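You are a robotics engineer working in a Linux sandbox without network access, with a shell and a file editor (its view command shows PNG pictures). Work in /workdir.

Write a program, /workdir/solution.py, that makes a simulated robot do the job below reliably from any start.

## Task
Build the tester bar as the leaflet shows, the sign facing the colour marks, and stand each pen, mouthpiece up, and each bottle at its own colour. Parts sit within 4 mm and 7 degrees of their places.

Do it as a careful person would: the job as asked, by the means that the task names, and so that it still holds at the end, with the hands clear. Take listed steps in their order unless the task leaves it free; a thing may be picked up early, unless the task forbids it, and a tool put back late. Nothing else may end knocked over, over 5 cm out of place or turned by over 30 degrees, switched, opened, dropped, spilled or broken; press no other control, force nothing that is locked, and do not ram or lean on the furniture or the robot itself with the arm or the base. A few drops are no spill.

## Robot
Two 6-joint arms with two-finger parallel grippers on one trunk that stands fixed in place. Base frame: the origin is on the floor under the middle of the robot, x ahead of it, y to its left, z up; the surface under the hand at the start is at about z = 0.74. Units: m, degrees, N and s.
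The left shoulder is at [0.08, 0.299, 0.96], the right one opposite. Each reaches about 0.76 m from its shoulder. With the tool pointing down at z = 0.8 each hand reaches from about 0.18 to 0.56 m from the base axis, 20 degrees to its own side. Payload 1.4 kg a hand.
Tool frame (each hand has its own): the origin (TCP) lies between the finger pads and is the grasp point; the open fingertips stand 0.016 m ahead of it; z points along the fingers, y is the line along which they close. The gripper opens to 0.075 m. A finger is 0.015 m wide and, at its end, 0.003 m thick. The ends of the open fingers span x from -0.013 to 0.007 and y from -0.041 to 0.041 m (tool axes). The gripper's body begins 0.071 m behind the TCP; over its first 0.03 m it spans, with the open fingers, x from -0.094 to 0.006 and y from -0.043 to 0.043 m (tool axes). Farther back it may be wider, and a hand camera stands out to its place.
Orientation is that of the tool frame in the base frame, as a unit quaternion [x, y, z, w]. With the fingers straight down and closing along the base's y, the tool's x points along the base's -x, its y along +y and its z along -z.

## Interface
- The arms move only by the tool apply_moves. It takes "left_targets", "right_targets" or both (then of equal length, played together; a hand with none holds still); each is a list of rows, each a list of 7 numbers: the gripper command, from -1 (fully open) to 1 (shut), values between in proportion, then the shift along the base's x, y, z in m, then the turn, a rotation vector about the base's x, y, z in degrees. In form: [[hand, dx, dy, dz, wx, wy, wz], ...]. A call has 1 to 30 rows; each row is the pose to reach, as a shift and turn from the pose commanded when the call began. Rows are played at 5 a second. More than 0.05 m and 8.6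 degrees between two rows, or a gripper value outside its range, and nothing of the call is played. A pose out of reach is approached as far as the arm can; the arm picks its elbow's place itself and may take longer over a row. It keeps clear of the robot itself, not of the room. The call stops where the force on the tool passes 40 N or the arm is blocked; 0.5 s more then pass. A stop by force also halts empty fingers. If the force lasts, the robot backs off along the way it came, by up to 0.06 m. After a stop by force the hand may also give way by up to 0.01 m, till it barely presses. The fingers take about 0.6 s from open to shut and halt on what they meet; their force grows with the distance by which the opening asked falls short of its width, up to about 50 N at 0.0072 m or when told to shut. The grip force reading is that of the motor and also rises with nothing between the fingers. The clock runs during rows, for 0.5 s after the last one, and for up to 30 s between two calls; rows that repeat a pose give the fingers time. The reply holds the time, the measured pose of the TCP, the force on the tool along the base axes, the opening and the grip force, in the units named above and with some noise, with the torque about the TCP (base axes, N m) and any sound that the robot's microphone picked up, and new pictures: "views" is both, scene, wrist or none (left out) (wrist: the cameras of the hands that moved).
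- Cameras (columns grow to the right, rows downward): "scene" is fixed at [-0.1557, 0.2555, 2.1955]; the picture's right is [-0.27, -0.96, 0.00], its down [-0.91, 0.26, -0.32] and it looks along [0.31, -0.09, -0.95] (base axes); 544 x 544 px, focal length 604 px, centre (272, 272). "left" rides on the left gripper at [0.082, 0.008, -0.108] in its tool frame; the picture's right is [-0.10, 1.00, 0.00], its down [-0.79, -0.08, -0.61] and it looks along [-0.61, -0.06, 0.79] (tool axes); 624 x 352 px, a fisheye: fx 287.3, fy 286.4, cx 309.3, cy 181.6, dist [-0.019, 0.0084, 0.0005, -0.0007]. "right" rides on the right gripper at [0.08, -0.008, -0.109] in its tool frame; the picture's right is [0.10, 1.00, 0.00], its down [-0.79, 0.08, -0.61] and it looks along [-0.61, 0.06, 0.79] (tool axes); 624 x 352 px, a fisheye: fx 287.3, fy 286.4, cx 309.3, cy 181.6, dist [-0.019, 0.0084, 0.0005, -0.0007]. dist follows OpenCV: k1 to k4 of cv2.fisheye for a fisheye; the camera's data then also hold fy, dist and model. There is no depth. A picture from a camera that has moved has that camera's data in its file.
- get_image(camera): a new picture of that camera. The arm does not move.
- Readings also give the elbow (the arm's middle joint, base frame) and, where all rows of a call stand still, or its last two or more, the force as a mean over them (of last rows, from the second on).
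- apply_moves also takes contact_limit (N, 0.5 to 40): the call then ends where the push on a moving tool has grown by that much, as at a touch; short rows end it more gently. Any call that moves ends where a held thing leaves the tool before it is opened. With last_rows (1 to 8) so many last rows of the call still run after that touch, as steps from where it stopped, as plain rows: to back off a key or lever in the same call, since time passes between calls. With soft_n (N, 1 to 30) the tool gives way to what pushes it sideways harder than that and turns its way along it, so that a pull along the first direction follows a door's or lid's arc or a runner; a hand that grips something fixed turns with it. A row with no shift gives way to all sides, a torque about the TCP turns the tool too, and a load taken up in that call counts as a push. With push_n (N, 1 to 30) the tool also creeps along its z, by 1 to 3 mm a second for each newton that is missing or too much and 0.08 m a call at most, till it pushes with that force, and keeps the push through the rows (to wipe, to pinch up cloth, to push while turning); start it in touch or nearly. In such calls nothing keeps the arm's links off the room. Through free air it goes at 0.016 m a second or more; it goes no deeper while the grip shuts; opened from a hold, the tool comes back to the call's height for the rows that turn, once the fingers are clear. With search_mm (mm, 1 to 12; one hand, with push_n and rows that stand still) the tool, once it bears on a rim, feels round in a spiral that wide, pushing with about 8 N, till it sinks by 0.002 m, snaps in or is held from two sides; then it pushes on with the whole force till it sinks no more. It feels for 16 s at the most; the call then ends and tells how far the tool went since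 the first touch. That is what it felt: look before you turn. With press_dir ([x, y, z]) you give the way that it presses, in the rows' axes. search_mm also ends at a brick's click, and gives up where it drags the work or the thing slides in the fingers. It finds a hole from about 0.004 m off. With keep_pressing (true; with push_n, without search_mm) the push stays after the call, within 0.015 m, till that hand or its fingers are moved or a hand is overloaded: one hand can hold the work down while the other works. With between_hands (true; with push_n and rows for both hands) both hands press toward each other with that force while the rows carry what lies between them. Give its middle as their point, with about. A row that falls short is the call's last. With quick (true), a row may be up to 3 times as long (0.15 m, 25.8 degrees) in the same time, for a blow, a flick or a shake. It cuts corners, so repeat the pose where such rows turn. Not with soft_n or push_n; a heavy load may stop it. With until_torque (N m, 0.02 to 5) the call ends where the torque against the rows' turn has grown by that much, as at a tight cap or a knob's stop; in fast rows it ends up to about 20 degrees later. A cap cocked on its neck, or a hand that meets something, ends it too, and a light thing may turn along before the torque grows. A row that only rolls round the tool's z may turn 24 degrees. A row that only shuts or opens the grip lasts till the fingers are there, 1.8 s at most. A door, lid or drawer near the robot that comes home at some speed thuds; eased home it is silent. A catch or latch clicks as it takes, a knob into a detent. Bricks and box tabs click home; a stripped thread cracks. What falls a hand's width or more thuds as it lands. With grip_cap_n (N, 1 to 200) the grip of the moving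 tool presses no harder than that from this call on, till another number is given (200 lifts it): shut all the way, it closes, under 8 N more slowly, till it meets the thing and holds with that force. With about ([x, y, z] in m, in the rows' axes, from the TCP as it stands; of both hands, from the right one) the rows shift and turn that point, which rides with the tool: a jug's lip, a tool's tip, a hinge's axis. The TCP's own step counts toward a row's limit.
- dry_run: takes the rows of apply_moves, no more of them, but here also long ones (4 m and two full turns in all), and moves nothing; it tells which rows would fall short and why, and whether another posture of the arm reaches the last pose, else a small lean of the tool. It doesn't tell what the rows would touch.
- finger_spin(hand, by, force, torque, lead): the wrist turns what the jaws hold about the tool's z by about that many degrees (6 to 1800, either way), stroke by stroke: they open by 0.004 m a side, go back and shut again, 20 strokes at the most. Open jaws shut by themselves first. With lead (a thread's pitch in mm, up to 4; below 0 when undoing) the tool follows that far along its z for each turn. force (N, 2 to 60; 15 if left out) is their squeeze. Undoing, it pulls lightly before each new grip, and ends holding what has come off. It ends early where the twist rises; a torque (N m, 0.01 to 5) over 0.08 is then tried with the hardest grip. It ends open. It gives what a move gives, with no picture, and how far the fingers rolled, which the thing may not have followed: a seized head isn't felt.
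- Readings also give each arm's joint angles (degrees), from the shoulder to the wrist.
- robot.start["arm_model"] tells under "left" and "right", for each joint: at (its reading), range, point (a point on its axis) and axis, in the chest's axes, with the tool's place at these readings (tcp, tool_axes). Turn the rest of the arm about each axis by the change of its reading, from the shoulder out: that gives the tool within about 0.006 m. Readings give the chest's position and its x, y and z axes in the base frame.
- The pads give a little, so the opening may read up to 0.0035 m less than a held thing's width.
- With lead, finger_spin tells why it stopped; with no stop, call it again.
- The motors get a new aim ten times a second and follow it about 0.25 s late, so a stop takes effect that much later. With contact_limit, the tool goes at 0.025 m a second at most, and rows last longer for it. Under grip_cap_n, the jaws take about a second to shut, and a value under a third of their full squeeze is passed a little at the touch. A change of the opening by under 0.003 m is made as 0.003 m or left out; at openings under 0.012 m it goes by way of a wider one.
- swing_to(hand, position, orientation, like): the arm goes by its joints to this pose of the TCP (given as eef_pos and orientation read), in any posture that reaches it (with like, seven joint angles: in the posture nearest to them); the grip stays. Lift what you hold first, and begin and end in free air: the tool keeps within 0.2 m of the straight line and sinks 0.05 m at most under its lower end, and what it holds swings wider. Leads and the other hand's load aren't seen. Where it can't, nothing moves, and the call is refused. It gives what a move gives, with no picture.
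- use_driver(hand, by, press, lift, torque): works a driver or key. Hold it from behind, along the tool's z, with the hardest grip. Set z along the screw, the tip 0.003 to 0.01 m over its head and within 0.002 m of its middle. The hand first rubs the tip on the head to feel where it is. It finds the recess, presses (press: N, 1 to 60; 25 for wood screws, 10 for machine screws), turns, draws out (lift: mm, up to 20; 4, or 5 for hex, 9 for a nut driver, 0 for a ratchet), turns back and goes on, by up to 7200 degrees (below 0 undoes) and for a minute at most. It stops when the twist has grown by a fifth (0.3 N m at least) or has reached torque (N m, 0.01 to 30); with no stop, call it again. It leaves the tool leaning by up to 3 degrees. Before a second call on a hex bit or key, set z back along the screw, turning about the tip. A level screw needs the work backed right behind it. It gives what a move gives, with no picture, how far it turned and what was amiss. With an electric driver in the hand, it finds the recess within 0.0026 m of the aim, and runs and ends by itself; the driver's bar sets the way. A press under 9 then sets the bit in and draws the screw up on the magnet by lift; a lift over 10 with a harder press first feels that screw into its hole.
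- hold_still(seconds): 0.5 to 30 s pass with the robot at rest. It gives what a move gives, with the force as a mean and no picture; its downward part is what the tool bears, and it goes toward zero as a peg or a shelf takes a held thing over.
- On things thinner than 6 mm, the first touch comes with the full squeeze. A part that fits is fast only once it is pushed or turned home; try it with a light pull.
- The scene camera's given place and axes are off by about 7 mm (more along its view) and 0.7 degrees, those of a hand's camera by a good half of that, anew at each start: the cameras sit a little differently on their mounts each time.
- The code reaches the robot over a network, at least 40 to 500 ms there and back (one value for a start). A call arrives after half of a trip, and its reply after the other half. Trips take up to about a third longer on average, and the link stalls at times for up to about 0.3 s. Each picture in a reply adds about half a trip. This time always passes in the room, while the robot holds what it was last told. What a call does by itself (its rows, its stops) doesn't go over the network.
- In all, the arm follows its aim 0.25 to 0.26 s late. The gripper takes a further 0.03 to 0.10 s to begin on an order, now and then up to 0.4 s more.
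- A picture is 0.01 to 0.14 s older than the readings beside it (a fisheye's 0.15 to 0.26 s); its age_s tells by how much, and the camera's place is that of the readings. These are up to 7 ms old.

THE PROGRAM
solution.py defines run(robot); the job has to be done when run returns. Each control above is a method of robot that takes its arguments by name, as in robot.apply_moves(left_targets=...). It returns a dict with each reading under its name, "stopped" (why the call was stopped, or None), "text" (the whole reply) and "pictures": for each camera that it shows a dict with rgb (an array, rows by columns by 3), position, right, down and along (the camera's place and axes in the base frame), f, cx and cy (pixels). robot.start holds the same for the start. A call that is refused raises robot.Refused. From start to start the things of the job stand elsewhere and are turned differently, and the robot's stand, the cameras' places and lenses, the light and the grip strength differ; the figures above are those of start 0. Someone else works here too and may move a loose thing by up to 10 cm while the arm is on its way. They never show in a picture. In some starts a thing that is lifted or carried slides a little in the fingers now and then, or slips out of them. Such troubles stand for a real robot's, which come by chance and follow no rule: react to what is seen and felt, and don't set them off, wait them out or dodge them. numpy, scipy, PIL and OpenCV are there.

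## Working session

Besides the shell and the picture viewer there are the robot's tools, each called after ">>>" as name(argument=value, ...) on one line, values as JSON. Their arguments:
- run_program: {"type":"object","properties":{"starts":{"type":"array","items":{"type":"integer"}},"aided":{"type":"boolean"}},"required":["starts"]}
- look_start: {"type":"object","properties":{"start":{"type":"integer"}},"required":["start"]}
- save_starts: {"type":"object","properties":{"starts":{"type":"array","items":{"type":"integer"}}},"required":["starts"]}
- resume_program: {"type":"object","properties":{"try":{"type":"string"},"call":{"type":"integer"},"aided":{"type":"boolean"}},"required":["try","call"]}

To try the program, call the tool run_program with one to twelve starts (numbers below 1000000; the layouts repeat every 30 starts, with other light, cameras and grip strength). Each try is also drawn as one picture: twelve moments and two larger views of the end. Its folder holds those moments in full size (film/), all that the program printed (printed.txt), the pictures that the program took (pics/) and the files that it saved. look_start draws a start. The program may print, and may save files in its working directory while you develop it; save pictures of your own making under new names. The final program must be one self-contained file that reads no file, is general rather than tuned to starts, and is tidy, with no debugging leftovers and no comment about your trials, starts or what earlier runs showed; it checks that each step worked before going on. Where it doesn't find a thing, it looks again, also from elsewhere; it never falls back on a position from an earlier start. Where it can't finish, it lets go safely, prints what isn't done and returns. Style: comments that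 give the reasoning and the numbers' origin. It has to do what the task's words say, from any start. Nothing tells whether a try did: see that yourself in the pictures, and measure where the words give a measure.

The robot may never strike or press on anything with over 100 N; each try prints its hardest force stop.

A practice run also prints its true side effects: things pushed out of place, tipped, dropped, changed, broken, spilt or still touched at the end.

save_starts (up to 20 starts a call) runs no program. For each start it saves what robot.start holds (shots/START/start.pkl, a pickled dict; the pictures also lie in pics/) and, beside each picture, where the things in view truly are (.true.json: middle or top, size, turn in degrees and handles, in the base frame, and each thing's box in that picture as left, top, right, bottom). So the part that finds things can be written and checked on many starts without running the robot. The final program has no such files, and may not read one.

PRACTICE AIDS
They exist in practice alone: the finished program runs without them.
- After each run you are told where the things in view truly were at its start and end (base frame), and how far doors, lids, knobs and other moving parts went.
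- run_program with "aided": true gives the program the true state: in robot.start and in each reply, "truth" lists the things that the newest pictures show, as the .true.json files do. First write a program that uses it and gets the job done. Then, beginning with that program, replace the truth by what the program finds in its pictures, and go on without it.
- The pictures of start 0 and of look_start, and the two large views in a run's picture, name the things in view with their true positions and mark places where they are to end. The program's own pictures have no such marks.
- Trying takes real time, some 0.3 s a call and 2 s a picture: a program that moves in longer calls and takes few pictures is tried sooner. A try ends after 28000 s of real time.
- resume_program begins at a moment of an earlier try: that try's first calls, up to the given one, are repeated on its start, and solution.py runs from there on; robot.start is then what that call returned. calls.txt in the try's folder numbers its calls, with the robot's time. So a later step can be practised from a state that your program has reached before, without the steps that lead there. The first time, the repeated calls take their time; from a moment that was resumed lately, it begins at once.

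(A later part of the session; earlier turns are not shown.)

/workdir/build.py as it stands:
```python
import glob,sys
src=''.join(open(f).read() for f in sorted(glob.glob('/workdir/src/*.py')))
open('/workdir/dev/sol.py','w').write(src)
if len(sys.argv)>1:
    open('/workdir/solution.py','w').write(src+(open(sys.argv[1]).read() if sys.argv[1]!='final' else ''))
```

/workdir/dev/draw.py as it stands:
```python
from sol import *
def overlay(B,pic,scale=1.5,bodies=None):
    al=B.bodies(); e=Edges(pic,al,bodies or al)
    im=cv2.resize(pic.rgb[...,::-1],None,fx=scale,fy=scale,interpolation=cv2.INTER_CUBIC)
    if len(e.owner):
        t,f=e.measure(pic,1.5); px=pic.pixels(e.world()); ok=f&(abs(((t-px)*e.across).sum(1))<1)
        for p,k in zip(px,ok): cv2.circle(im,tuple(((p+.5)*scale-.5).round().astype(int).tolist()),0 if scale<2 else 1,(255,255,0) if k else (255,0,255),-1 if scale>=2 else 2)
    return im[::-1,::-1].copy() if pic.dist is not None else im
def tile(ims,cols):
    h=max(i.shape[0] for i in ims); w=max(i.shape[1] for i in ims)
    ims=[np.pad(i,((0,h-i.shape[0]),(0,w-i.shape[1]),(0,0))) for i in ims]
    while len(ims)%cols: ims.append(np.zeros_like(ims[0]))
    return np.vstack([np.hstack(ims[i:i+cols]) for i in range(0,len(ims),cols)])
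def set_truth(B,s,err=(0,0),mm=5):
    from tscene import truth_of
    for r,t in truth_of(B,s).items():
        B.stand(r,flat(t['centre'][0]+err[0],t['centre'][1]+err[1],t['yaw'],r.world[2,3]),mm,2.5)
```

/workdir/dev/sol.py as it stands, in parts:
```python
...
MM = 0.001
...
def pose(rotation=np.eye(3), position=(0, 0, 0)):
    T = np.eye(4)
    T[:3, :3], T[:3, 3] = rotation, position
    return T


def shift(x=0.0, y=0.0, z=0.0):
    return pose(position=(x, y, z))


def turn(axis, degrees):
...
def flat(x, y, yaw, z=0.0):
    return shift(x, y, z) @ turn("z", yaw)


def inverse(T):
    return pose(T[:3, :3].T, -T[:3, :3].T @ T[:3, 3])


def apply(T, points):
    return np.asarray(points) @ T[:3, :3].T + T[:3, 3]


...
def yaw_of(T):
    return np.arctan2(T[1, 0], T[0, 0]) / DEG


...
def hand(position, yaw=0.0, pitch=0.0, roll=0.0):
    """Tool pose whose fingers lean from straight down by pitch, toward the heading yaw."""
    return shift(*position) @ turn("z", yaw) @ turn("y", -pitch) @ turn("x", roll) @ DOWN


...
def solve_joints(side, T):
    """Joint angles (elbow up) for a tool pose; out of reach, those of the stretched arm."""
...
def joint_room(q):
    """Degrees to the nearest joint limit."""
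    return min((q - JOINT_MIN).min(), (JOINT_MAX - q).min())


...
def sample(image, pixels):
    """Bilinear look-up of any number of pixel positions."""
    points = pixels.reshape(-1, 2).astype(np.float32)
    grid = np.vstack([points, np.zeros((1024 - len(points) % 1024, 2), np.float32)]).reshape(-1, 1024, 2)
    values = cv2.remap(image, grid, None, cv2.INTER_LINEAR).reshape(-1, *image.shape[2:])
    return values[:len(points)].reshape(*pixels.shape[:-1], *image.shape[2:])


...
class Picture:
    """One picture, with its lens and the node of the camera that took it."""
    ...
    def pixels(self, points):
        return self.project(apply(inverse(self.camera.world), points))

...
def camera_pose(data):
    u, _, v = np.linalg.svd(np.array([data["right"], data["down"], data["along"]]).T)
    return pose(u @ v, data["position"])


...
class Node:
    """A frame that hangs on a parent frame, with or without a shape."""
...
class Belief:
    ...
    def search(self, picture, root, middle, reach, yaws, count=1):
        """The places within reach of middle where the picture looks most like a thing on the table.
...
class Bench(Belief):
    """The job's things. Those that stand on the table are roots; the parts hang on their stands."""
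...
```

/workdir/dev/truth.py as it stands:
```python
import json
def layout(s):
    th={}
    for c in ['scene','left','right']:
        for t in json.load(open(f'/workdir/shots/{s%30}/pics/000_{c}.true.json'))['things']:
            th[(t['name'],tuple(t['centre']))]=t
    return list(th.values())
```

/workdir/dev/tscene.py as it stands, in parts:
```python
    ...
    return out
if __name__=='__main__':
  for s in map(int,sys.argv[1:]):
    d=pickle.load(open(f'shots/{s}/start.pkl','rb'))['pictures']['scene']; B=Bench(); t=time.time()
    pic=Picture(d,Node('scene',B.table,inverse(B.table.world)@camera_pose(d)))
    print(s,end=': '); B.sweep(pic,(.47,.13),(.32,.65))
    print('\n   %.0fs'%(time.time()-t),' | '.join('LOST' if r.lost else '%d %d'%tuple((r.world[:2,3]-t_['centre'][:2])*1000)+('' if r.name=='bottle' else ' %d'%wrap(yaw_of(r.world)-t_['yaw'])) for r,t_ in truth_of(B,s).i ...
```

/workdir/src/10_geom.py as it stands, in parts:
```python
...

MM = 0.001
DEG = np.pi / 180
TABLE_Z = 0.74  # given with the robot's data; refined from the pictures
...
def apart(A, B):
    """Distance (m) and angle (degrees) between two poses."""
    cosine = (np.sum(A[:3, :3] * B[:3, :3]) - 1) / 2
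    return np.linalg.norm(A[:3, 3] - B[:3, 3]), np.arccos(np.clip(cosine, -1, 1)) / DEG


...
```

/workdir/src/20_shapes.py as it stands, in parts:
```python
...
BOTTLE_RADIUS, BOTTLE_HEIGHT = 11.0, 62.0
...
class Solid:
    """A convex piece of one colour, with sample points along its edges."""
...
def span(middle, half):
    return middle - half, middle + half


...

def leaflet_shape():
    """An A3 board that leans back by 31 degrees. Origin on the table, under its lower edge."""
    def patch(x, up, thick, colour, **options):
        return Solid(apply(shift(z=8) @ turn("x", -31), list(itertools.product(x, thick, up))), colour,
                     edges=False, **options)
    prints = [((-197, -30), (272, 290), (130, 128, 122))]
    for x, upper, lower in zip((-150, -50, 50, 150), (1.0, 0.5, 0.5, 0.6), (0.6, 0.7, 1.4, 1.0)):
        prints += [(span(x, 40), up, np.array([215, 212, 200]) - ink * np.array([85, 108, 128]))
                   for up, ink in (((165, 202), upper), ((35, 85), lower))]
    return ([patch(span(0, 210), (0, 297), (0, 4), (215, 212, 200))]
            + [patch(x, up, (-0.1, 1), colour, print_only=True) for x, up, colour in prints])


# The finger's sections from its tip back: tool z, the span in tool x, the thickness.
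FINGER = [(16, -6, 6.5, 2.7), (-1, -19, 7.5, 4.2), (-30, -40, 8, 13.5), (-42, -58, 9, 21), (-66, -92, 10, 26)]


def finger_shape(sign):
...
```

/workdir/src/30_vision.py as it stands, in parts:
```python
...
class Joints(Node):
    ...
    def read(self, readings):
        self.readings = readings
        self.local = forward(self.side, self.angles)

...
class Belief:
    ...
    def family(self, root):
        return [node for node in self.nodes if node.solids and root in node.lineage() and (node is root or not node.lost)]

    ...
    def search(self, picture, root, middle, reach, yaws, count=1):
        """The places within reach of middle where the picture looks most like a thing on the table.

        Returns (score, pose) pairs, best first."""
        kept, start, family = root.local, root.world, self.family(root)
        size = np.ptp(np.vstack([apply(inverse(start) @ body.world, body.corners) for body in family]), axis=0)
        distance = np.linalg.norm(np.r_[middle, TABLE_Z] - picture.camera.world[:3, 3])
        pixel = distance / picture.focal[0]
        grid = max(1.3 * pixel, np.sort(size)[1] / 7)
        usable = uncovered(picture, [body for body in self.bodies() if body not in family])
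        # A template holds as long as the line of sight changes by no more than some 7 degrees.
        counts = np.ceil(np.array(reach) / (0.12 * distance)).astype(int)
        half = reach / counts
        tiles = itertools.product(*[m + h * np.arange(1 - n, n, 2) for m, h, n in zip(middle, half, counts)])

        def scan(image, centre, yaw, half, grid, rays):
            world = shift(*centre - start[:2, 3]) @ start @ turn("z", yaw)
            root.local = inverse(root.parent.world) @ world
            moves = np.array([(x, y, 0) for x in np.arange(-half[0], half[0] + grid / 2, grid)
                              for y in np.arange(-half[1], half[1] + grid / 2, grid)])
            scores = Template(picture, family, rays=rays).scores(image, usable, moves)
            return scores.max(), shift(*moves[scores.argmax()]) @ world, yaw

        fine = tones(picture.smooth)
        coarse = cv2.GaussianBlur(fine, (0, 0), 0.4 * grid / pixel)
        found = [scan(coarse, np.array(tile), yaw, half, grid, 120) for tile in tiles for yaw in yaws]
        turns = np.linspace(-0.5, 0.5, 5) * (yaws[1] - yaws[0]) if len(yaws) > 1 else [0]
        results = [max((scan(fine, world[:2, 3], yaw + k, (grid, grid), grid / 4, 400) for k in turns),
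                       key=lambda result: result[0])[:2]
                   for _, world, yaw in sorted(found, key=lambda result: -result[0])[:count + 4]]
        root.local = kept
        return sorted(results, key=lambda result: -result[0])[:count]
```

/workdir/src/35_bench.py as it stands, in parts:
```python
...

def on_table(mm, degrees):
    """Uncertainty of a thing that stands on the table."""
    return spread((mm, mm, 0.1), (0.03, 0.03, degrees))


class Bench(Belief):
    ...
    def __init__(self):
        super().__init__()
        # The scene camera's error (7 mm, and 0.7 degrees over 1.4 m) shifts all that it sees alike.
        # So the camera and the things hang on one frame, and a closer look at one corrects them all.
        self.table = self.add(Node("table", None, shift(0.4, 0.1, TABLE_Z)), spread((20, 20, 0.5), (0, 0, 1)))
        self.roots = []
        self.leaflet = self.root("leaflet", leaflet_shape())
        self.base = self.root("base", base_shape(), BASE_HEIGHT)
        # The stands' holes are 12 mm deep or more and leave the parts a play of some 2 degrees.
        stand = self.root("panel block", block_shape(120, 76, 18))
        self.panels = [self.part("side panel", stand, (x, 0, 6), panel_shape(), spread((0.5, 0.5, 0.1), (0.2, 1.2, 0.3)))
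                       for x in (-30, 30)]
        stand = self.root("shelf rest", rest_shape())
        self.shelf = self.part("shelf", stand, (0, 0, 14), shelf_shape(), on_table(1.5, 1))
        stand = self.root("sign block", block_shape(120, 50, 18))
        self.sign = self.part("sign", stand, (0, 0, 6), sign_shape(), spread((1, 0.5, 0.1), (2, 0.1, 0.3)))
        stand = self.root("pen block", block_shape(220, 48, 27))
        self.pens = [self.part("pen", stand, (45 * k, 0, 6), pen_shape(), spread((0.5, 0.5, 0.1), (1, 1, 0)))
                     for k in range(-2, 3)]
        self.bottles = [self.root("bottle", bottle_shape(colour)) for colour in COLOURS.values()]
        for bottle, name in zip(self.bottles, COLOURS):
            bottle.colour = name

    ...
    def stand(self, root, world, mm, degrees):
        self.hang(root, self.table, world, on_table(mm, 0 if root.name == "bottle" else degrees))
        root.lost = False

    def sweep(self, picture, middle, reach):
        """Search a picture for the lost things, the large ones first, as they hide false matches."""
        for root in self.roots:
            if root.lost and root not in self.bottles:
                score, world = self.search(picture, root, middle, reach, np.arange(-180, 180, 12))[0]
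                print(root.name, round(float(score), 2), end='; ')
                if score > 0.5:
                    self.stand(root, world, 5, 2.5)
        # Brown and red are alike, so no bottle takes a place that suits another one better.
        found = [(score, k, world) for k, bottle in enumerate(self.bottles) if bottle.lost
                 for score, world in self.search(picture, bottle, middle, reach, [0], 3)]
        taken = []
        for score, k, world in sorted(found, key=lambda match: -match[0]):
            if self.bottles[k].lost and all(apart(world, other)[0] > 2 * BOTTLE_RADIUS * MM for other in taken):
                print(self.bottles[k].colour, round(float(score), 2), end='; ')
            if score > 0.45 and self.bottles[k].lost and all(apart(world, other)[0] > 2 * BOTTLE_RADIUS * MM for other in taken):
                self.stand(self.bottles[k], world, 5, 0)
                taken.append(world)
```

```bash
cd /workdir && python3 - <<'E'
import pickle,numpy as np
np.set_printoptions(precision=2,suppress=True,linewidth=200,sign=' ',floatmode='fixed')
L=pickle.load(open('runs/010_start1/log.pkl','rb'))
for a,b in list(zip(L,L[1:]))[0:42]:
    if b[3]: print(b[1],b[3],'daim',b[4]-a[4],'dq',b[5]-a[5],'lag',b[4]-b[5])
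    else: print('new',' '*88,b[4]-b[5])
E
```

```text
0 1 daim [ 0.00 -1.09  0.49 -0.38 -1.49 -1.19] dq [ 0.02 -0.09  1.45 -0.96 -0.81 -0.40] lag [ 0.31 -0.63  0.26 -0.63 -0.03 -0.36]
0 2 daim [ 0.00 -0.17 -1.18  1.49  1.41  0.98] dq [ 0.08 -0.00 -0.08  0.33  0.81  0.40] lag [ 0.23 -0.79 -0.84  0.53  0.58  0.22]
0 3 daim [-0.66 -0.16 -0.17  0.06 -0.92 -0.91] dq [-0.31 -0.05  0.01 -0.02 -0.10 -0.30] lag [-0.13 -0.90 -1.02  0.61 -0.25 -0.39]
0 4 daim [ 0.67 -0.13 -0.18  0.07  0.00  0.00] dq [ 0.30 -0.02 -0.17  0.04  0.00 -0.10] lag [ 0.25 -1.01 -1.03  0.64 -0.25 -0.29]
0 5 daim [-0.52 -0.12 -0.06  0.05  0.00  0.70] dq [-0.28 -0.08 -0.27  0.12 -0.31  0.00] lag [ 0.01 -1.05 -0.81  0.57  0.05  0.40]
0 6 daim [ 0.46 -0.06  1.36 -1.38  0.85  0.06] dq [ 0.18 -0.04  0.21 -0.58  0.31  0.20] lag [ 0.29 -1.07  0.34 -0.23  0.59  0.27]
new                                                                                          [-0.15  0.64 -0.03 -0.24 -0.28 -0.30]
0 1 daim [ 0.50  0.11 -1.43  1.47  0.98  0.82] dq [ 0.25  0.08 -0.62  0.79  0.52  0.20] lag [ 0.10  0.68 -0.84  0.44  0.19  0.33]
0 2 daim [-0.45  0.06  1.17 -1.37 -0.91  0.02] dq [-0.27  0.13  0.01 -0.71 -0.51  0.00] lag [-0.09  0.60  0.32 -0.22 -0.21  0.34]
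0 3 daim [ 0.32 -1.43  0.17  0.92  0.62  0.02] dq [ 0.21 -0.03 -0.10  0.82  0.20  0.10] lag [ 0.02 -0.79  0.59 -0.13  0.21  0.26]
0 4 daim [-0.27  0.00  0.24 -0.87 -0.55 -0.70] dq [-0.11 -0.04  0.19 -0.49 -0.10 -0.20] lag [-0.13 -0.75  0.63 -0.51 -0.24 -0.25]
0 5 daim [-0.01  1.39  0.10 -0.19  0.00  0.65] dq [-0.01  0.08  0.76 -0.59  0.00  0.20] lag [-0.14  0.56 -0.02 -0.11 -0.24  0.20]
0 6 daim [ 0.00 -1.40 -1.51  0.57  0.00 -0.56] dq [-0.07 -0.13 -0.94  0.48 -0.01 -0.10] lag [-0.07 -0.71 -0.59 -0.02 -0.23 -0.26]
new                                                                                          [ 0.17  0.75 -0.12  0.06  0.41  0.34]
0 1 daim [ 0.00  0.10 -1.07  0.63 -0.84 -0.63] dq [-0.02  0.12 -0.47  0.42 -0.19 -0.10] lag [ 0.19  0.73 -0.72  0.27 -0.23 -0.19]
0 2 daim [ 0.00  0.00 -0.03 -0.41  0.00  0.62] dq [-0.00  0.23 -0.50  0.08 -0.10  0.20] lag [ 0.19  0.50 -0.25 -0.22 -0.13  0.23]
0 3 daim [ 0.00 -1.45  0.74 -0.12  0.71 -0.56] dq [ 0.04 -0.11 -0.01 -0.00  0.49 -0.10] lag [ 0.15 -0.84  0.50 -0.34  0.09 -0.24]
0 4 daim [-0.31 -0.07  0.33 -0.12 -0.70 -0.02] dq [-0.14  0.01  0.12 -0.08 -0.39 -0.00] lag [-0.02 -0.92  0.71 -0.38 -0.23 -0.25]
0 5 daim [ 0.31 -0.08  0.24 -0.07  0.00 -0.01] dq [ 0.15 -0.03  0.17 -0.02  0.08  0.00] lag [ 0.13 -0.97  0.78 -0.43 -0.31 -0.27]
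0 6 daim [-0.23 -0.06  0.12 -0.06  0.00 -0.02] dq [-0.20 -0.01  0.03  0.03 -0.10 -0.00] lag [ 0.11 -1.02  0.87 -0.52 -0.21 -0.29]
new                                                                                          [-0.25 -0.75 -0.27 -0.01  0.43  0.42]
1 1 daim [-0.14 -0.12 -0.68  0.00  0.00  0.00] dq [-0.12 -0.01 -0.81  0.29  0.01  0.30] lag [-0.27 -0.86 -0.14 -0.30  0.42  0.12]
1 2 daim [-0.07  1.70 -0.16  0.00  0.00  0.00] dq [-0.10  0.11  0.09 -0.21 -0.00 -0.10] lag [-0.24  0.73 -0.39 -0.09  0.42  0.22]
1 3 daim [ 0.00 -1.69  0.83  0.00  0.00  0.00] dq [ 0.01 -0.06  0.05 -0.07 -0.00  0.00] lag [-0.25 -0.89  0.39 -0.02  0.43  0.22]
1 4 daim [ 0.00 -0.07  0.06  0.00  0.00  0.00] dq [-0.03 -0.00  0.00  0.00  0.01 -0.00] lag [-0.23 -0.95  0.45 -0.03  0.42  0.22]
1 5 daim [ 0.48 -0.05  0.03  0.00  0.00  0.00] dq [ 0.18 -0.17  0.27 -0.10  0.11  0.10] lag [ 0.07 -0.83  0.21  0.07  0.31  0.12]
1 6 daim [-0.43  1.61 -0.66  0.00  0.00  0.00] dq [-0.19  0.07  0.10 -0.03 -0.00 -0.10] lag [-0.17  0.71 -0.54  0.11  0.32  0.22]
new                                                                                          [-0.34 -1.35  0.64 -0.78 -0.54 -0.16]
1 1 daim [ 0.00  0.06 -1.38  0.00  0.00  0.00] dq [-0.03 -0.10 -0.52 -0.33  0.01  0.10] lag [-0.30 -1.18 -0.22 -0.45 -0.55 -0.26]
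1 2 daim [ 0.40 -0.21  1.26  0.00  0.00  0.00] dq [ 0.21 -0.90  1.69 -0.81 -0.00  0.00] lag [-0.11 -0.50 -0.65  0.36 -0.55 -0.26]
1 3 daim [-0.38  1.26  0.27  0.00  0.00  0.00] dq [-0.19  0.10  0.30 -0.30 -0.10  0.00] lag [-0.30  0.67 -0.68  0.65 -0.45 -0.26]
1 4 daim [-0.03 -1.54  0.08  0.00  0.00  0.00] dq [-0.03 -0.08 -0.47  0.62  0.01 -0.00] lag [-0.30 -0.79 -0.13  0.03 -0.46 -0.26]
1 5 daim [ 0.00  1.79 -0.50  0.00  0.00  0.00] dq [-0.04  0.06  0.19 -0.08 -0.02  0.01] lag [-0.26  0.94 -0.83  0.12 -0.44 -0.27]
1 6 daim [ 0.24  0.14 -0.29  0.00  0.00  0.00] dq [ 0.11  0.42 -0.98  0.20 -0.10 -0.10] lag [-0.13  0.66 -0.14 -0.09 -0.33 -0.17]
new                                                                                          [ 0.02  0.63  0.59 -0.40 -0.58 -0.39]
1 1 daim [ 0.04 -1.89  0.13  0.00  0.00  0.00] dq [-0.01 -0.09  0.13 -0.08  0.00 -0.00] lag [ 0.07 -1.16  0.60 -0.32 -0.58 -0.39]
1 2 daim [ 0.04 -0.09  0.07  0.00  0.00  0.00] dq [ 0.02  0.01  0.01  0.00 -0.01  0.00] lag [ 0.09 -1.25  0.67 -0.33 -0.58 -0.39]
1 3 daim [ 0.02 -0.08  0.04  0.00  0.00  0.00] dq [ 0.01 -0.27  0.36 -0.25 -0.30 -0.20] lag [ 0.10 -1.06  0.36 -0.07 -0.27 -0.19]
1 4 daim [-0.47  1.75 -0.69  0.00  0.00  0.00] dq [-0.23  0.07  0.03 -0.16 -0.09 -0.00] lag [-0.15  0.62 -0.36  0.09 -0.18 -0.19]
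1 5 daim [ 0.33 -1.85  0.90  0.00  0.00  0.00] dq [ 0.13 -0.43  0.98 -0.20  0.02 -0.11] lag [ 0.06 -0.80 -0.45  0.29 -0.21 -0.08]
1 6 daim [ 0.00  1.64 -0.58  0.00  0.00  0.00] dq [ 0.09  0.07 -0.06  0.00 -0.03  0.01] lag [-0.03  0.76 -0.96  0.29 -0.18 -0.09]
new                                                                                          [-0.18  0.62  0.47 -0.53 -0.24 -0.37]
```

View /workdir/v/a.png

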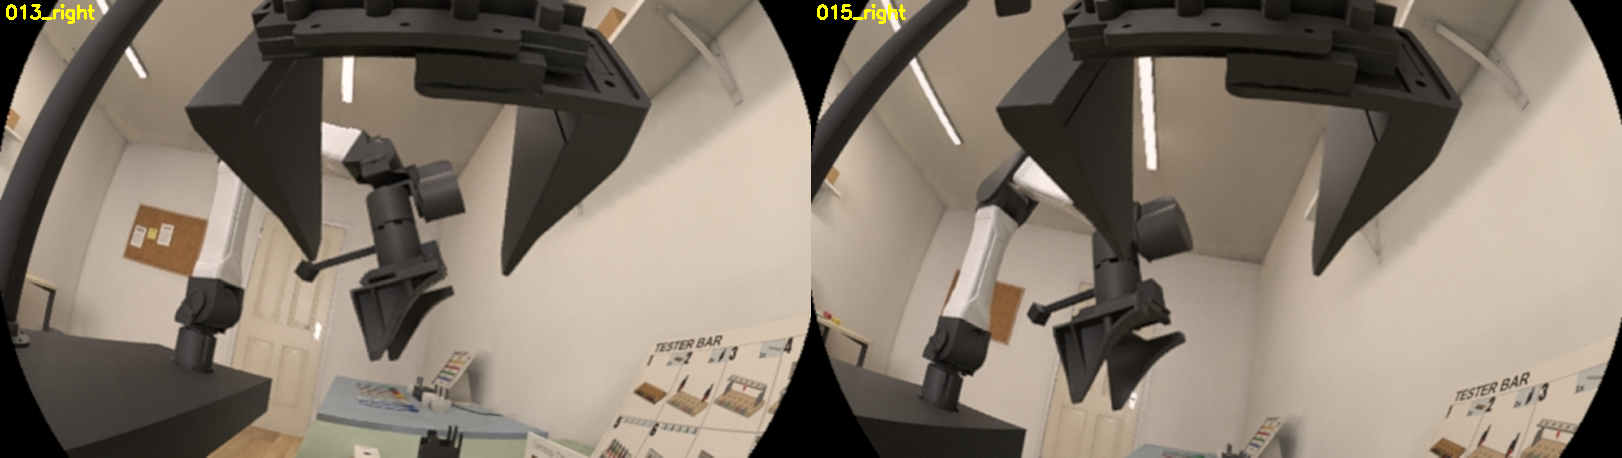

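```bash
cd /workdir
cat > dev/tfeas.py <<'E'
import sys; sys.path.insert(0,'/workdir/dev')
from sol import *
from truth import layout
def room(side,T):
    q=solve_joints(side,T); return joint_room(q)
for s in range(30):
    t=[t for t in layout(s) if t['name']=='sign'][0]; P=flat(*t['centre'][:2],t['yaw'],.746)
    out=[]
    for lim,xs in ((30,(0,)),(45,(0,-.04,.04)),(65,(0,-.04,.04,-.08,.08))):
        best=None
        for lean in range(0,40,3):
            tip=P@shift(0,-.025,-.006)@turn('x',lean)@shift(0,.025,.006)
            for x in xs:
              for yaw in (0,180):
                for pitch in range(-lim,lim+1,15):
                    G=hand((x,0,.078),yaw,pitch); T=tip@G; E=pose(T[:3,:3],(P@G)[:3,3])
                    if min(room('left',A) for A in (T,E,E@shift(z=-.035),tip@shift(z=.03)@G))>2: best=(lean,x,yaw,pitch); break
                if best: break
              if best: break
            if best: break
        out.append(best)
    if out[0]is None or out[0][0]: print(s,t['centre'][:2],t['yaw'],out)
E
python3 dev/tfeas.py
```

```text
1 [0.603, 0.213] -93.0 [(9, 0, 0, 15), (9, 0, 0, 15), (6, 0.08, 0, 40)]
2 [0.66, 0.551] -96.0 [(21, 0, 0, -30), (15, 0.04, 0, -45), (12, 0.04, 180, 55)]
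5 [0.619, 0.513] -95.0 [(6, 0, 0, -30), (3, 0, 0, -45), (0, 0, 0, -65)]
12 [0.64, 0.234] -91.0 [(15, 0, 0, 15), (15, 0, 0, 15), (15, 0, 0, 10)]
13 [0.613, 0.519] -89.0 [(9, 0, 0, -30), (9, 0, 0, -45), (6, 0, 180, 55)]
15 [0.568, 0.484] -76.0 [(6, 0, 0, -15), (6, 0, 0, -15), (6, 0, 0, -20)]
17 [0.588, 0.468] -81.0 [(9, 0, 0, -30), (9, 0, 0, -30), (6, -0.08, 0, -35)]
21 [0.64, 0.539] -94.0 [(15, 0, 0, -30), (12, 0, 0, -45), (9, 0.04, 180, 55)]
27 [0.654, 0.466] -74.0 [(24, 0, 0, 0), (24, 0, 0, 0), (24, 0, 0, -5)]
```

```bash
cd /workdir && cat > dev/tfeas2.py <<'E'
import sys; sys.path.insert(0,'/workdir/dev')
from sol import *
def room(side,T): return min(joint_room(solve_joints(side,A)) for A in (T,shift(z=.05)@T))
def best(sides,B,opts): return max(room(s,B@o) for s in sides for o in opts)
def need(B):
    r={}
    r['P']=min(best(['left'],B,[hand((x,.018,.034),90,p) for p in (0,15,30)]) for x in (-.112,.112))
    r['H']=best(['left'],B,[hand((0,.01,.056),y,p) for y in (0,180) for p in (0,15,30)])
    r['S']=best(['left'],B,[hand((0,.044,.12),y,p) for y in (0,180) for p in (0,15,30)])
    r['N']=min(best(['right'],B,[shift(z=.03)@hand((x,.01,.085),90,p)]) for x in (-.08,.08) for p in (40,))
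    r['B']=min(best(['right'],B,[hand((x,-.032,.04),90,p)]) for x in (-.08,.08) for p in (45,))
    return r
for yaw in (-110,-90,-70,-50,-30,-10):
    print('yaw',yaw,'  y=',*['%5.2f'%y for y in np.arange(.28,-.1,-.04)])
    for x in (.48,.44,.40,.36,.32):
        print('  x %.2f    '%x,*['%5s'%(''.join(k for k,v in need(flat(x,y,yaw,.7615)).items() if v<5) or '.') for y in np.arange(.28,-.1,-.04)])
E
python3 dev/tfeas2.py
```

```text
yaw -110   y=  0.28  0.24  0.20  0.16  0.12  0.08  0.04  0.00 -0.04 -0.08
  x 0.48        NB    NB   SNB   SNB   SNB   SNB   SNB    SN  PHSN   PHS
  x 0.44        NB    NB    NB    NB   SNB   SNB   SNB    SN     S   PHS
  x 0.40        NB    NB    NB    NB    NB    NB     N     .     S    PS
  x 0.36        NB    NB    NB    NB    NB    NB     N     .     .     .
  x 0.32        NB    NB    NB    NB    NB    NB     .     .     .     .
yaw -90   y=  0.28  0.24  0.20  0.16  0.12  0.08  0.04  0.00 -0.04 -0.08
  x 0.48       SNB    NB    NB    NB    NB     N    SN    PS    PS   PHS
  x 0.44        NB    NB    NB    NB    NB     N     .     P    PS    PS
  x 0.40        NB    NB    NB    NB    NB     N     .     .     P     P
  x 0.36        NB    NB    NB    NB     N     .     .     .     .     P
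  x 0.32        NB    NB    NB    NB     N     .     .     .     .     P
yaw -70   y=  0.28  0.24  0.20  0.16  0.12  0.08  0.04  0.00 -0.04 -0.08
  x 0.48        NB    NB    NB    NB     N    PN     P     P    PS    PS
  x 0.44        NB    NB    NB     N     N     .     P     P     P     P
  x 0.40        NB    NB    NB     N     N     .     .     P     P     P
  x 0.36        NB    NB    NB     N     .     .     .     .     P     P
  x 0.32        NB    NB     N     N     .     .     .     .     P     P
yaw -50   y=  0.28  0.24  0.20  0.16  0.12  0.08  0.04  0.00 -0.04 -0.08
  x 0.48        NB    NB     N     N    PN     P     P     P     P    PS
  x 0.44        NB    NB     N     N     .     P     P     P     P     P
  x 0.40        NB     N     N     .     .     .     P     P     P     P
  x 0.36        NB     N     N     .     .     .     .     P     P     P
  x 0.32        NB     N     N     .     .     .     .     .     P     P
yaw -30   y=  0.28  0.24  0.20  0.16  0.12  0.08  0.04  0.00 -0.04 -0.08
  x 0.48        NB    NB    PN    PN    PN     P     P     P     P     P
  x 0.44        NB     N     N     N     P     P     P     P     P     P
  x 0.40         N     N     N     .     .     P     P     P     P     P
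  x 0.36         N     N     .     .     .     .     .     P     P     P
  x 0.32         N     N     .     .     .     .     .     .     P     P
yaw -10   y=  0.28  0.24  0.20  0.16  0.12  0.08  0.04  0.00 -0.04 -0.08
  x 0.48       PNB   PNB   PNB   PNB    PN    PN    PN    PN     P     P
  x 0.44        NB    NB    NB     N    PN    PN     P     P     P     P
  x 0.40        NB    NB     N     N     .     .     P     P     P     P
  x 0.36        NB     N     N     .     .     P     P     P     P     P
  x 0.32         N     N     .     .     .     P     P     P     P     P
```

```bash
cd /workdir && cat > dev/tleaf.py <<'E'
import sys; sys.path.insert(0,'/workdir/dev')
from draw import *
import pickle,time
ims=[]; out={}
for s in map(int,sys.argv[1:]):
    d=pickle.load(open(f'shots/{s}/start.pkl','rb'))['pictures']['scene']; B=Bench(); t=time.time()
    pic=Picture(d,Node('scene',B.table,inverse(B.table.world)@camera_pose(d)))
    (sc,W),=B.search(pic,B.leaflet,(.66,.15),(.15,.35),np.arange(-36,37,12))
    print(s,'%.2f %.0fs'%(sc,time.time()-t),W[:2,3].round(3),round(yaw_of(W)),end=' | '); out[s]=W
    a,b=np.meshgrid(np.arange(-260,260,1.5),np.arange(340,-50,-1.5)); P=np.stack([a,0*a,b],-1)*MM
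    im=sample(pic.smooth,pic.pixels(apply(W@shift(z=.008)@turn('x',-31),P)))[...,::-1].astype('u1').copy()
    cv2.rectangle(im,(33,29),(313,227),(255,0,255),1); cv2.putText(im,'%d %.2f'%(s,sc),(3,14),0,.5,(0,0,255),2); ims.append(im)
cv2.imwrite('v/a.png',tile(ims,5)); pickle.dump(out,open('dev/leaflets.pkl','wb'))
E
python3 dev/tleaf.py $(seq 0 19)
```

```text
0 0.42 0s [0.592 0.297] -96 | 1 0.45 0s [0.675 0.107] -96 | 2 0.44 0s [0.739 0.196] -90 | 3 0.38 0s [0.565 0.232] -87 | 4 0.48 0s [0.638 0.171] -84 | 5 0.34 1s [0.556 0.042] -63 | 6 0.31 0s [0.812 0.468] -114 | 7 0.44 0s [0.638 0.253] -78 | 8 0.52 0s [0.647 0.07 ] -93 | 9 0.40 0s [0.647 0.066] -93 | 10 0.33 1s [0.501 0.006] -102 | 11 0.30 0s [ 0.473 -0.09 ] -108 | 12 0.53 0s [0.739 0.002] -87 | 13 0.49 0s [0.675 0.285] -84 | 14 0.40 0s [0.675 0.242] -87 | 15 0.57 0s [0.702 0.18 ] -87 | 16 0.33 0s [0.611 0.358] -99 | 17 0.52 0s [0.675 0.198] -81 | 18 0.49 0s [0.642 0.18 ] -90 | 19 0.44 0s [0.592 0.29 ] -87 | 
```

View /workdir/v/a.png

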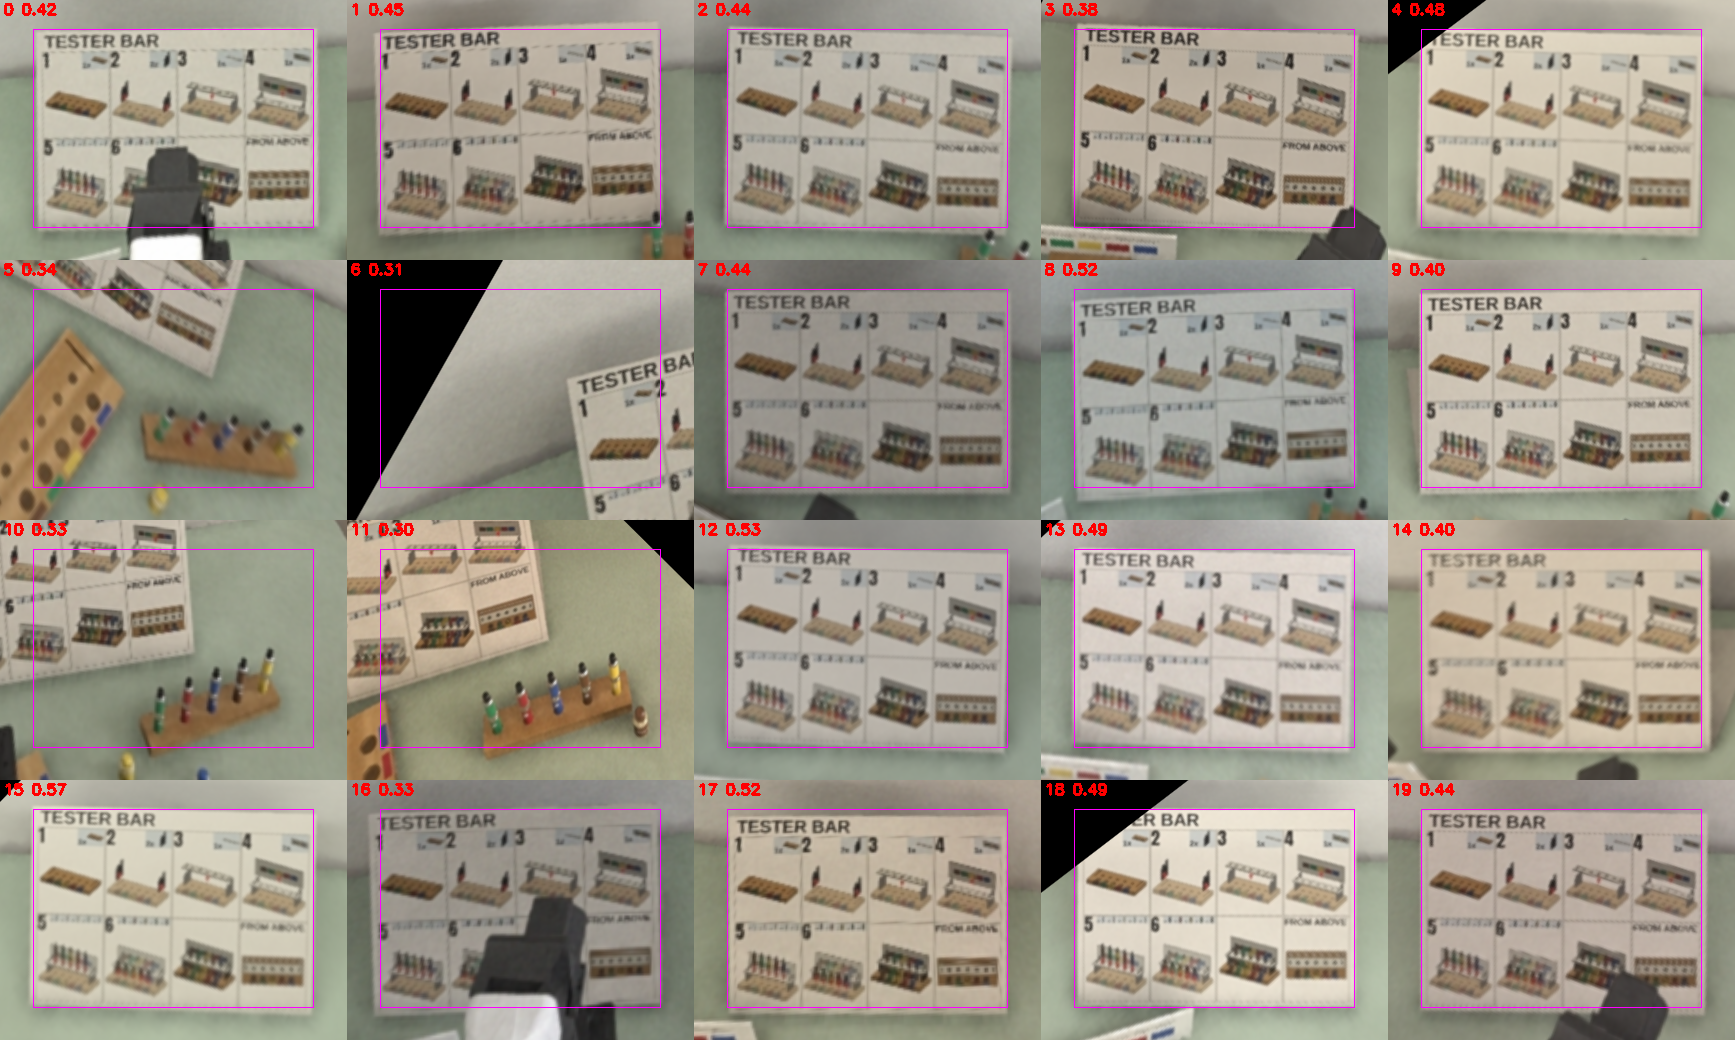

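```bash
cd /workdir && python3 - <<'E'
import cv2,numpy as np
im=cv2.imread('v/a.png'); T=lambda s:im[260*(s//5):260*(s//5+1),347*(s%5):347*(s%5+1)].astype('f4')
ref=T(17); acc=[]
for s in (1,2,7,8,9,12,13,15,17):
    W=np.eye(2,3,dtype='f4'); g=lambda a:cv2.GaussianBlur(a.mean(2),(0,0),2)
    m=np.zeros((260,347),'u1'); m[30:225,40:310]=1
    _,W=cv2.findTransformECC(g(ref),g(T(s)),W,cv2.MOTION_AFFINE,(3,100,1e-5),m,5)
    a=cv2.warpAffine(T(s),W,(347,260),flags=cv2.INTER_LINEAR|cv2.WARP_INVERSE_MAP); acc.append(a/np.percentile(a[30:225,40:310].reshape(-1,3),80,axis=0)*[200,212,215])
A=np.mean(acc,0)
R=[((-197,-28),(270,290))]+[((x-4,x+6),(u,u+24)) for x,u in ((-196,238),(-96,238),(4,238),(104,238),(-196,106),(-96,106))]+[((-190,-116),(172,198)),((-90,-12),(164,190)),((12,88),(164,192)),((112,190),(164,192)),((124,190),(202,228)),((-190,-114),(28,76)),((-88,-12),(22,72)),((12,88),(42,92)),((108,196),(38,78))]
B=cv2.resize(A,None,fx=3,fy=3).clip(0,255).astype('u1')
for x,u in R:
    a,b=[int((v+260)/1.5) for v in x]; d,c=[int((340-v)/1.5) for v in u]; print(x,u,A[c:d,a:b].mean((0,1))[::-1].round(),end='; '); cv2.rectangle(B,(3*a,3*c),(3*b,3*d),(255,0,255))
cv2.rectangle(B,(100,86),(940,680),(255,0,0))
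cv2.imwrite('v/b.png',B)
E
```

```text
(-197, -28) (270, 290) [184. 167. 173.]; (-200, -190) (238, 262) [167. 164. 154.]; (-100, -90) (238, 262) [168. 166. 157.]; (0, 10) (238, 262) [172. 170. 161.]; (100, 110) (238, 262) [166. 164. 155.]; (-200, -190) (106, 130) [150. 148. 139.]; (-100, -90) (106, 130) [144. 143. 135.]; (-190, -116) (172, 198) [163. 145. 119.]; (-90, -12) (164, 190) [183. 171. 154.]; (12, 88) (164, 192) [174. 164. 145.]; (112, 190) (164, 192) [169. 163. 151.]; (124, 190) (202, 228) [190. 187. 176.]; (-190, -114) (28, 76) [157. 147. 132.]; (-88, -12) (22, 72) [146. 136. 122.]; (12, 88) (42, 92) [129. 124. 111.]; (108, 196) (38, 78) [147. 136. 118.]; 
```

View /workdir/v/b.png

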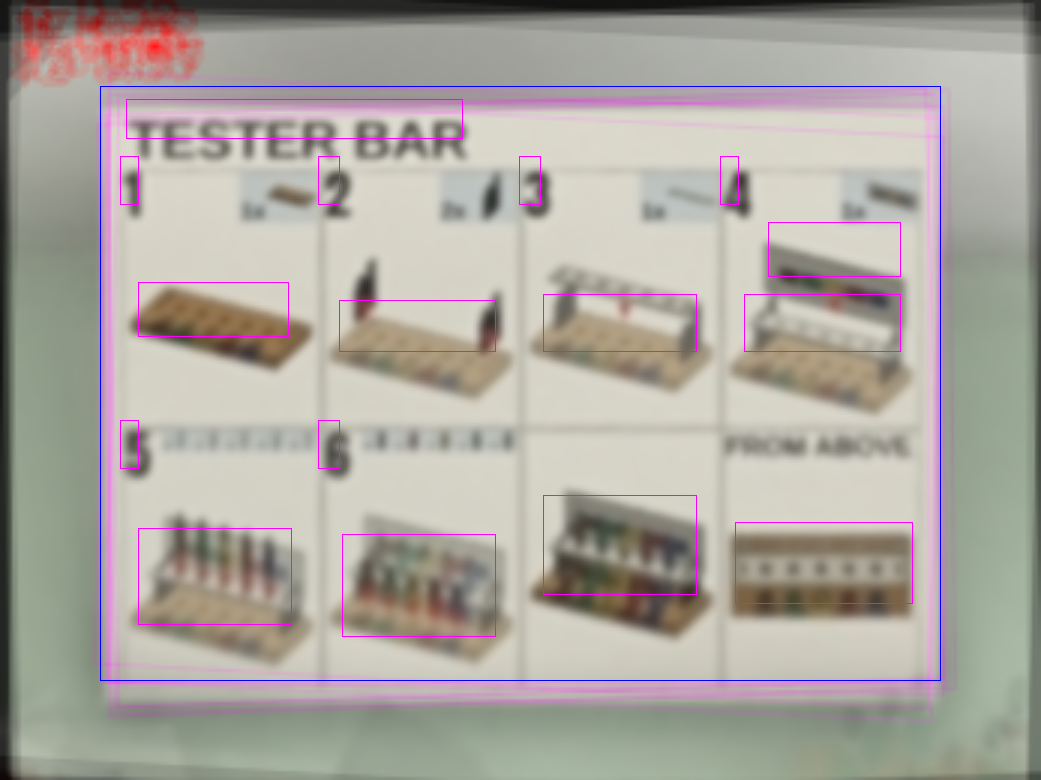

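```bash
cd /workdir && python3 - <<'E'
p='src/20_shapes.py'; s=open(p).read()
a=s.index('def leaflet_shape'); b=s.index("# The finger's sections")
s=s[:a]+'''def leaflet_shape():
    """An A3 board that leans back by 31 degrees. Origin on the table, under its lower edge."""
    def patch(x, up, slope, colour, depth=(-0.1, 1)):
        corners = [(a, b, c + slope * (a - x[0])) for a in x for b in depth for c in up]
        return Solid(apply(shift(z=4) @ turn("x", -31), corners), colour, print_only=depth[0] < 0, edges=False)
    ink, pale, grey = (110, 108, 102), (180, 160, 130), (135, 127, 115)
    prints = [((-195, -26), (269, 289), 0, grey), ((-186, -112), (182, 207), -0.29, (135, 108, 72)),
              ((123, 191), (207, 228), -0.29, ink), ((-176, -120), (64, 93), -0.29, grey),
              ((-82, -12), (49, 84), -0.29, grey), ((14, 92), (47, 102), -0.29, (105, 95, 78)),
              ((106, 196), (40, 81), 0, (138, 124, 102))]  # the title and the darker drawings
    prints += [(span(x, 37), span(up, 12), -0.29, pale) for x, up in ((-49, 181), (51, 185), (151, 174), (-149, 49), (-49, 49))]
    prints += [(span(x, 6), span(up, 11), 0, ink) for x, up in  # the steps' numbers
               ((-192, 251), (-91, 251), (9, 251), (109, 251), (-192, 121), (-91, 121))]
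    return [patch(span(0, 210), (0, 297), 0, (215, 212, 200), (0, 4))] + [patch(*args) for args in prints]


'''+s[b:]
open(p,'w').write(s)
p='src/30_vision.py'; s=open(p).read()
s=s.replace('''        grid = max(1.3 * pixel, np.sort(size)[1] / 7)
''','''        grid = np.clip(np.sort(size)[1] / 7, 1.3 * pixel, 12 * MM)
        rays = 330 if root.name == "leaflet" else 120  # its print has the more detail
''').replace("half, grid, 120) for tile","half, grid, rays) for tile").replace("grid / 4, 400) for k","grid / 4, 3.3 * rays) for k")
s=s.replace('''        kept, start, family = root.local, root.world, self.family(root)
''','''        kept, family = root.local, self.family(root)
        start = flat(*root.world[:2, 3], 0, root.world[2, 3])
''').replace("apply(inverse(start) @ body.world, body.corners)","apply(inverse(root.world) @ body.world, body.corners)")
open(p,'w').write(s)
p='src/35_bench.py'; s=open(p).read()
a=s.index('    def sweep(')
s=s[:a]+'''    def sweep(self, picture, middle, reach, turned):
        """Search a picture for the lost things, the large ones first, as they hide false matches.

        The stands are sought facing the robot, or turned by up to so many degrees."""
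        for root in self.roots:
            if root.lost and root not in self.bottles:
                most = 180 if root is self.base else turned
                score, world = self.search(picture, root, middle, reach, np.arange(-most, most + 1, 12) - 90)[0]
                DEBUG(root.name, round(float(score), 2), end='; ')
                if score > MATCH:
                    self.stand(root, world, 5, 2.5)
        # Brown and red are alike, so the colours go to the places in the way that suits all best.
        lost = [bottle for bottle in self.bottles if bottle.lost]
        places, scores = [], np.zeros((len(lost), 4 * len(lost)))
        for k, bottle in enumerate(lost):
            for score, world in self.search(picture, bottle, middle, reach, [0], 4):
                same = [apart(world, place)[0] < BOTTLE_RADIUS * MM for place in places] + [True]
                places += [world] * (same.index(True) == len(places))
                scores[k, same.index(True)] = max(scores[k, same.index(True)], score)
        for k, place in zip(*linear_sum_assignment(-scores)):
            DEBUG(lost[k].colour, round(float(scores[k, place]), 2), end='; ')
            if scores[k, place] > MATCH:
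                self.stand(lost[k], places[place], 5, 0)
'''
s=s.replace('''def on_table(''','''MATCH = 0.45  # a thing's template scores 0.55 or more on the thing, and below 0.4 on the rest of the room


def on_table(''')
open(p,'w').write(s)
p='src/10_geom.py'; s=open(p).read()
s=s.replace("MM = 0.001\n","DEBUG = print\nMM = 0.001\n")
open(p,'w').write(s)
p='dev/tscene.py'; s=open(p).read()
s=s.replace("(.32,.65))","(.32,.65),36); LF[s]=B.leaflet.world").replace("if __name__=='__main__':","if __name__=='__main__':\n  LF={}").replace("print('\\n   %.0fs'","print('  %.0fs'")+"  pickle.dump(LF,open('dev/leaflets%s.pkl'%sys.argv[1],'wb'))\n"
open(p,'w').write(s)
E
python3 build.py; export OMP_NUM_THREADS=1; (python3 dev/tscene.py $(seq 0 14) > /tmp/a.txt &  python3 dev/tscene.py $(seq 15 29) > /tmp/b.txt; wait); cat /tmp/a.txt /tmp/b.txt | sed 's/leaflet //; s/ block//g; s/shelf rest/sh/; s/0\.\([0-9]\)/.\1/g; s/; / /g; s/panel/P/; s/sign/S/; s/pen/N/; s/base/B/; s/brown\|green\|yellow\|red\|blue//g; s/  */ /g; s/ | /|/g'
```

```text
Still running in the background as job /tmp/bash_jobs.1000/60bfbf7997a2 (pid 2616).
```

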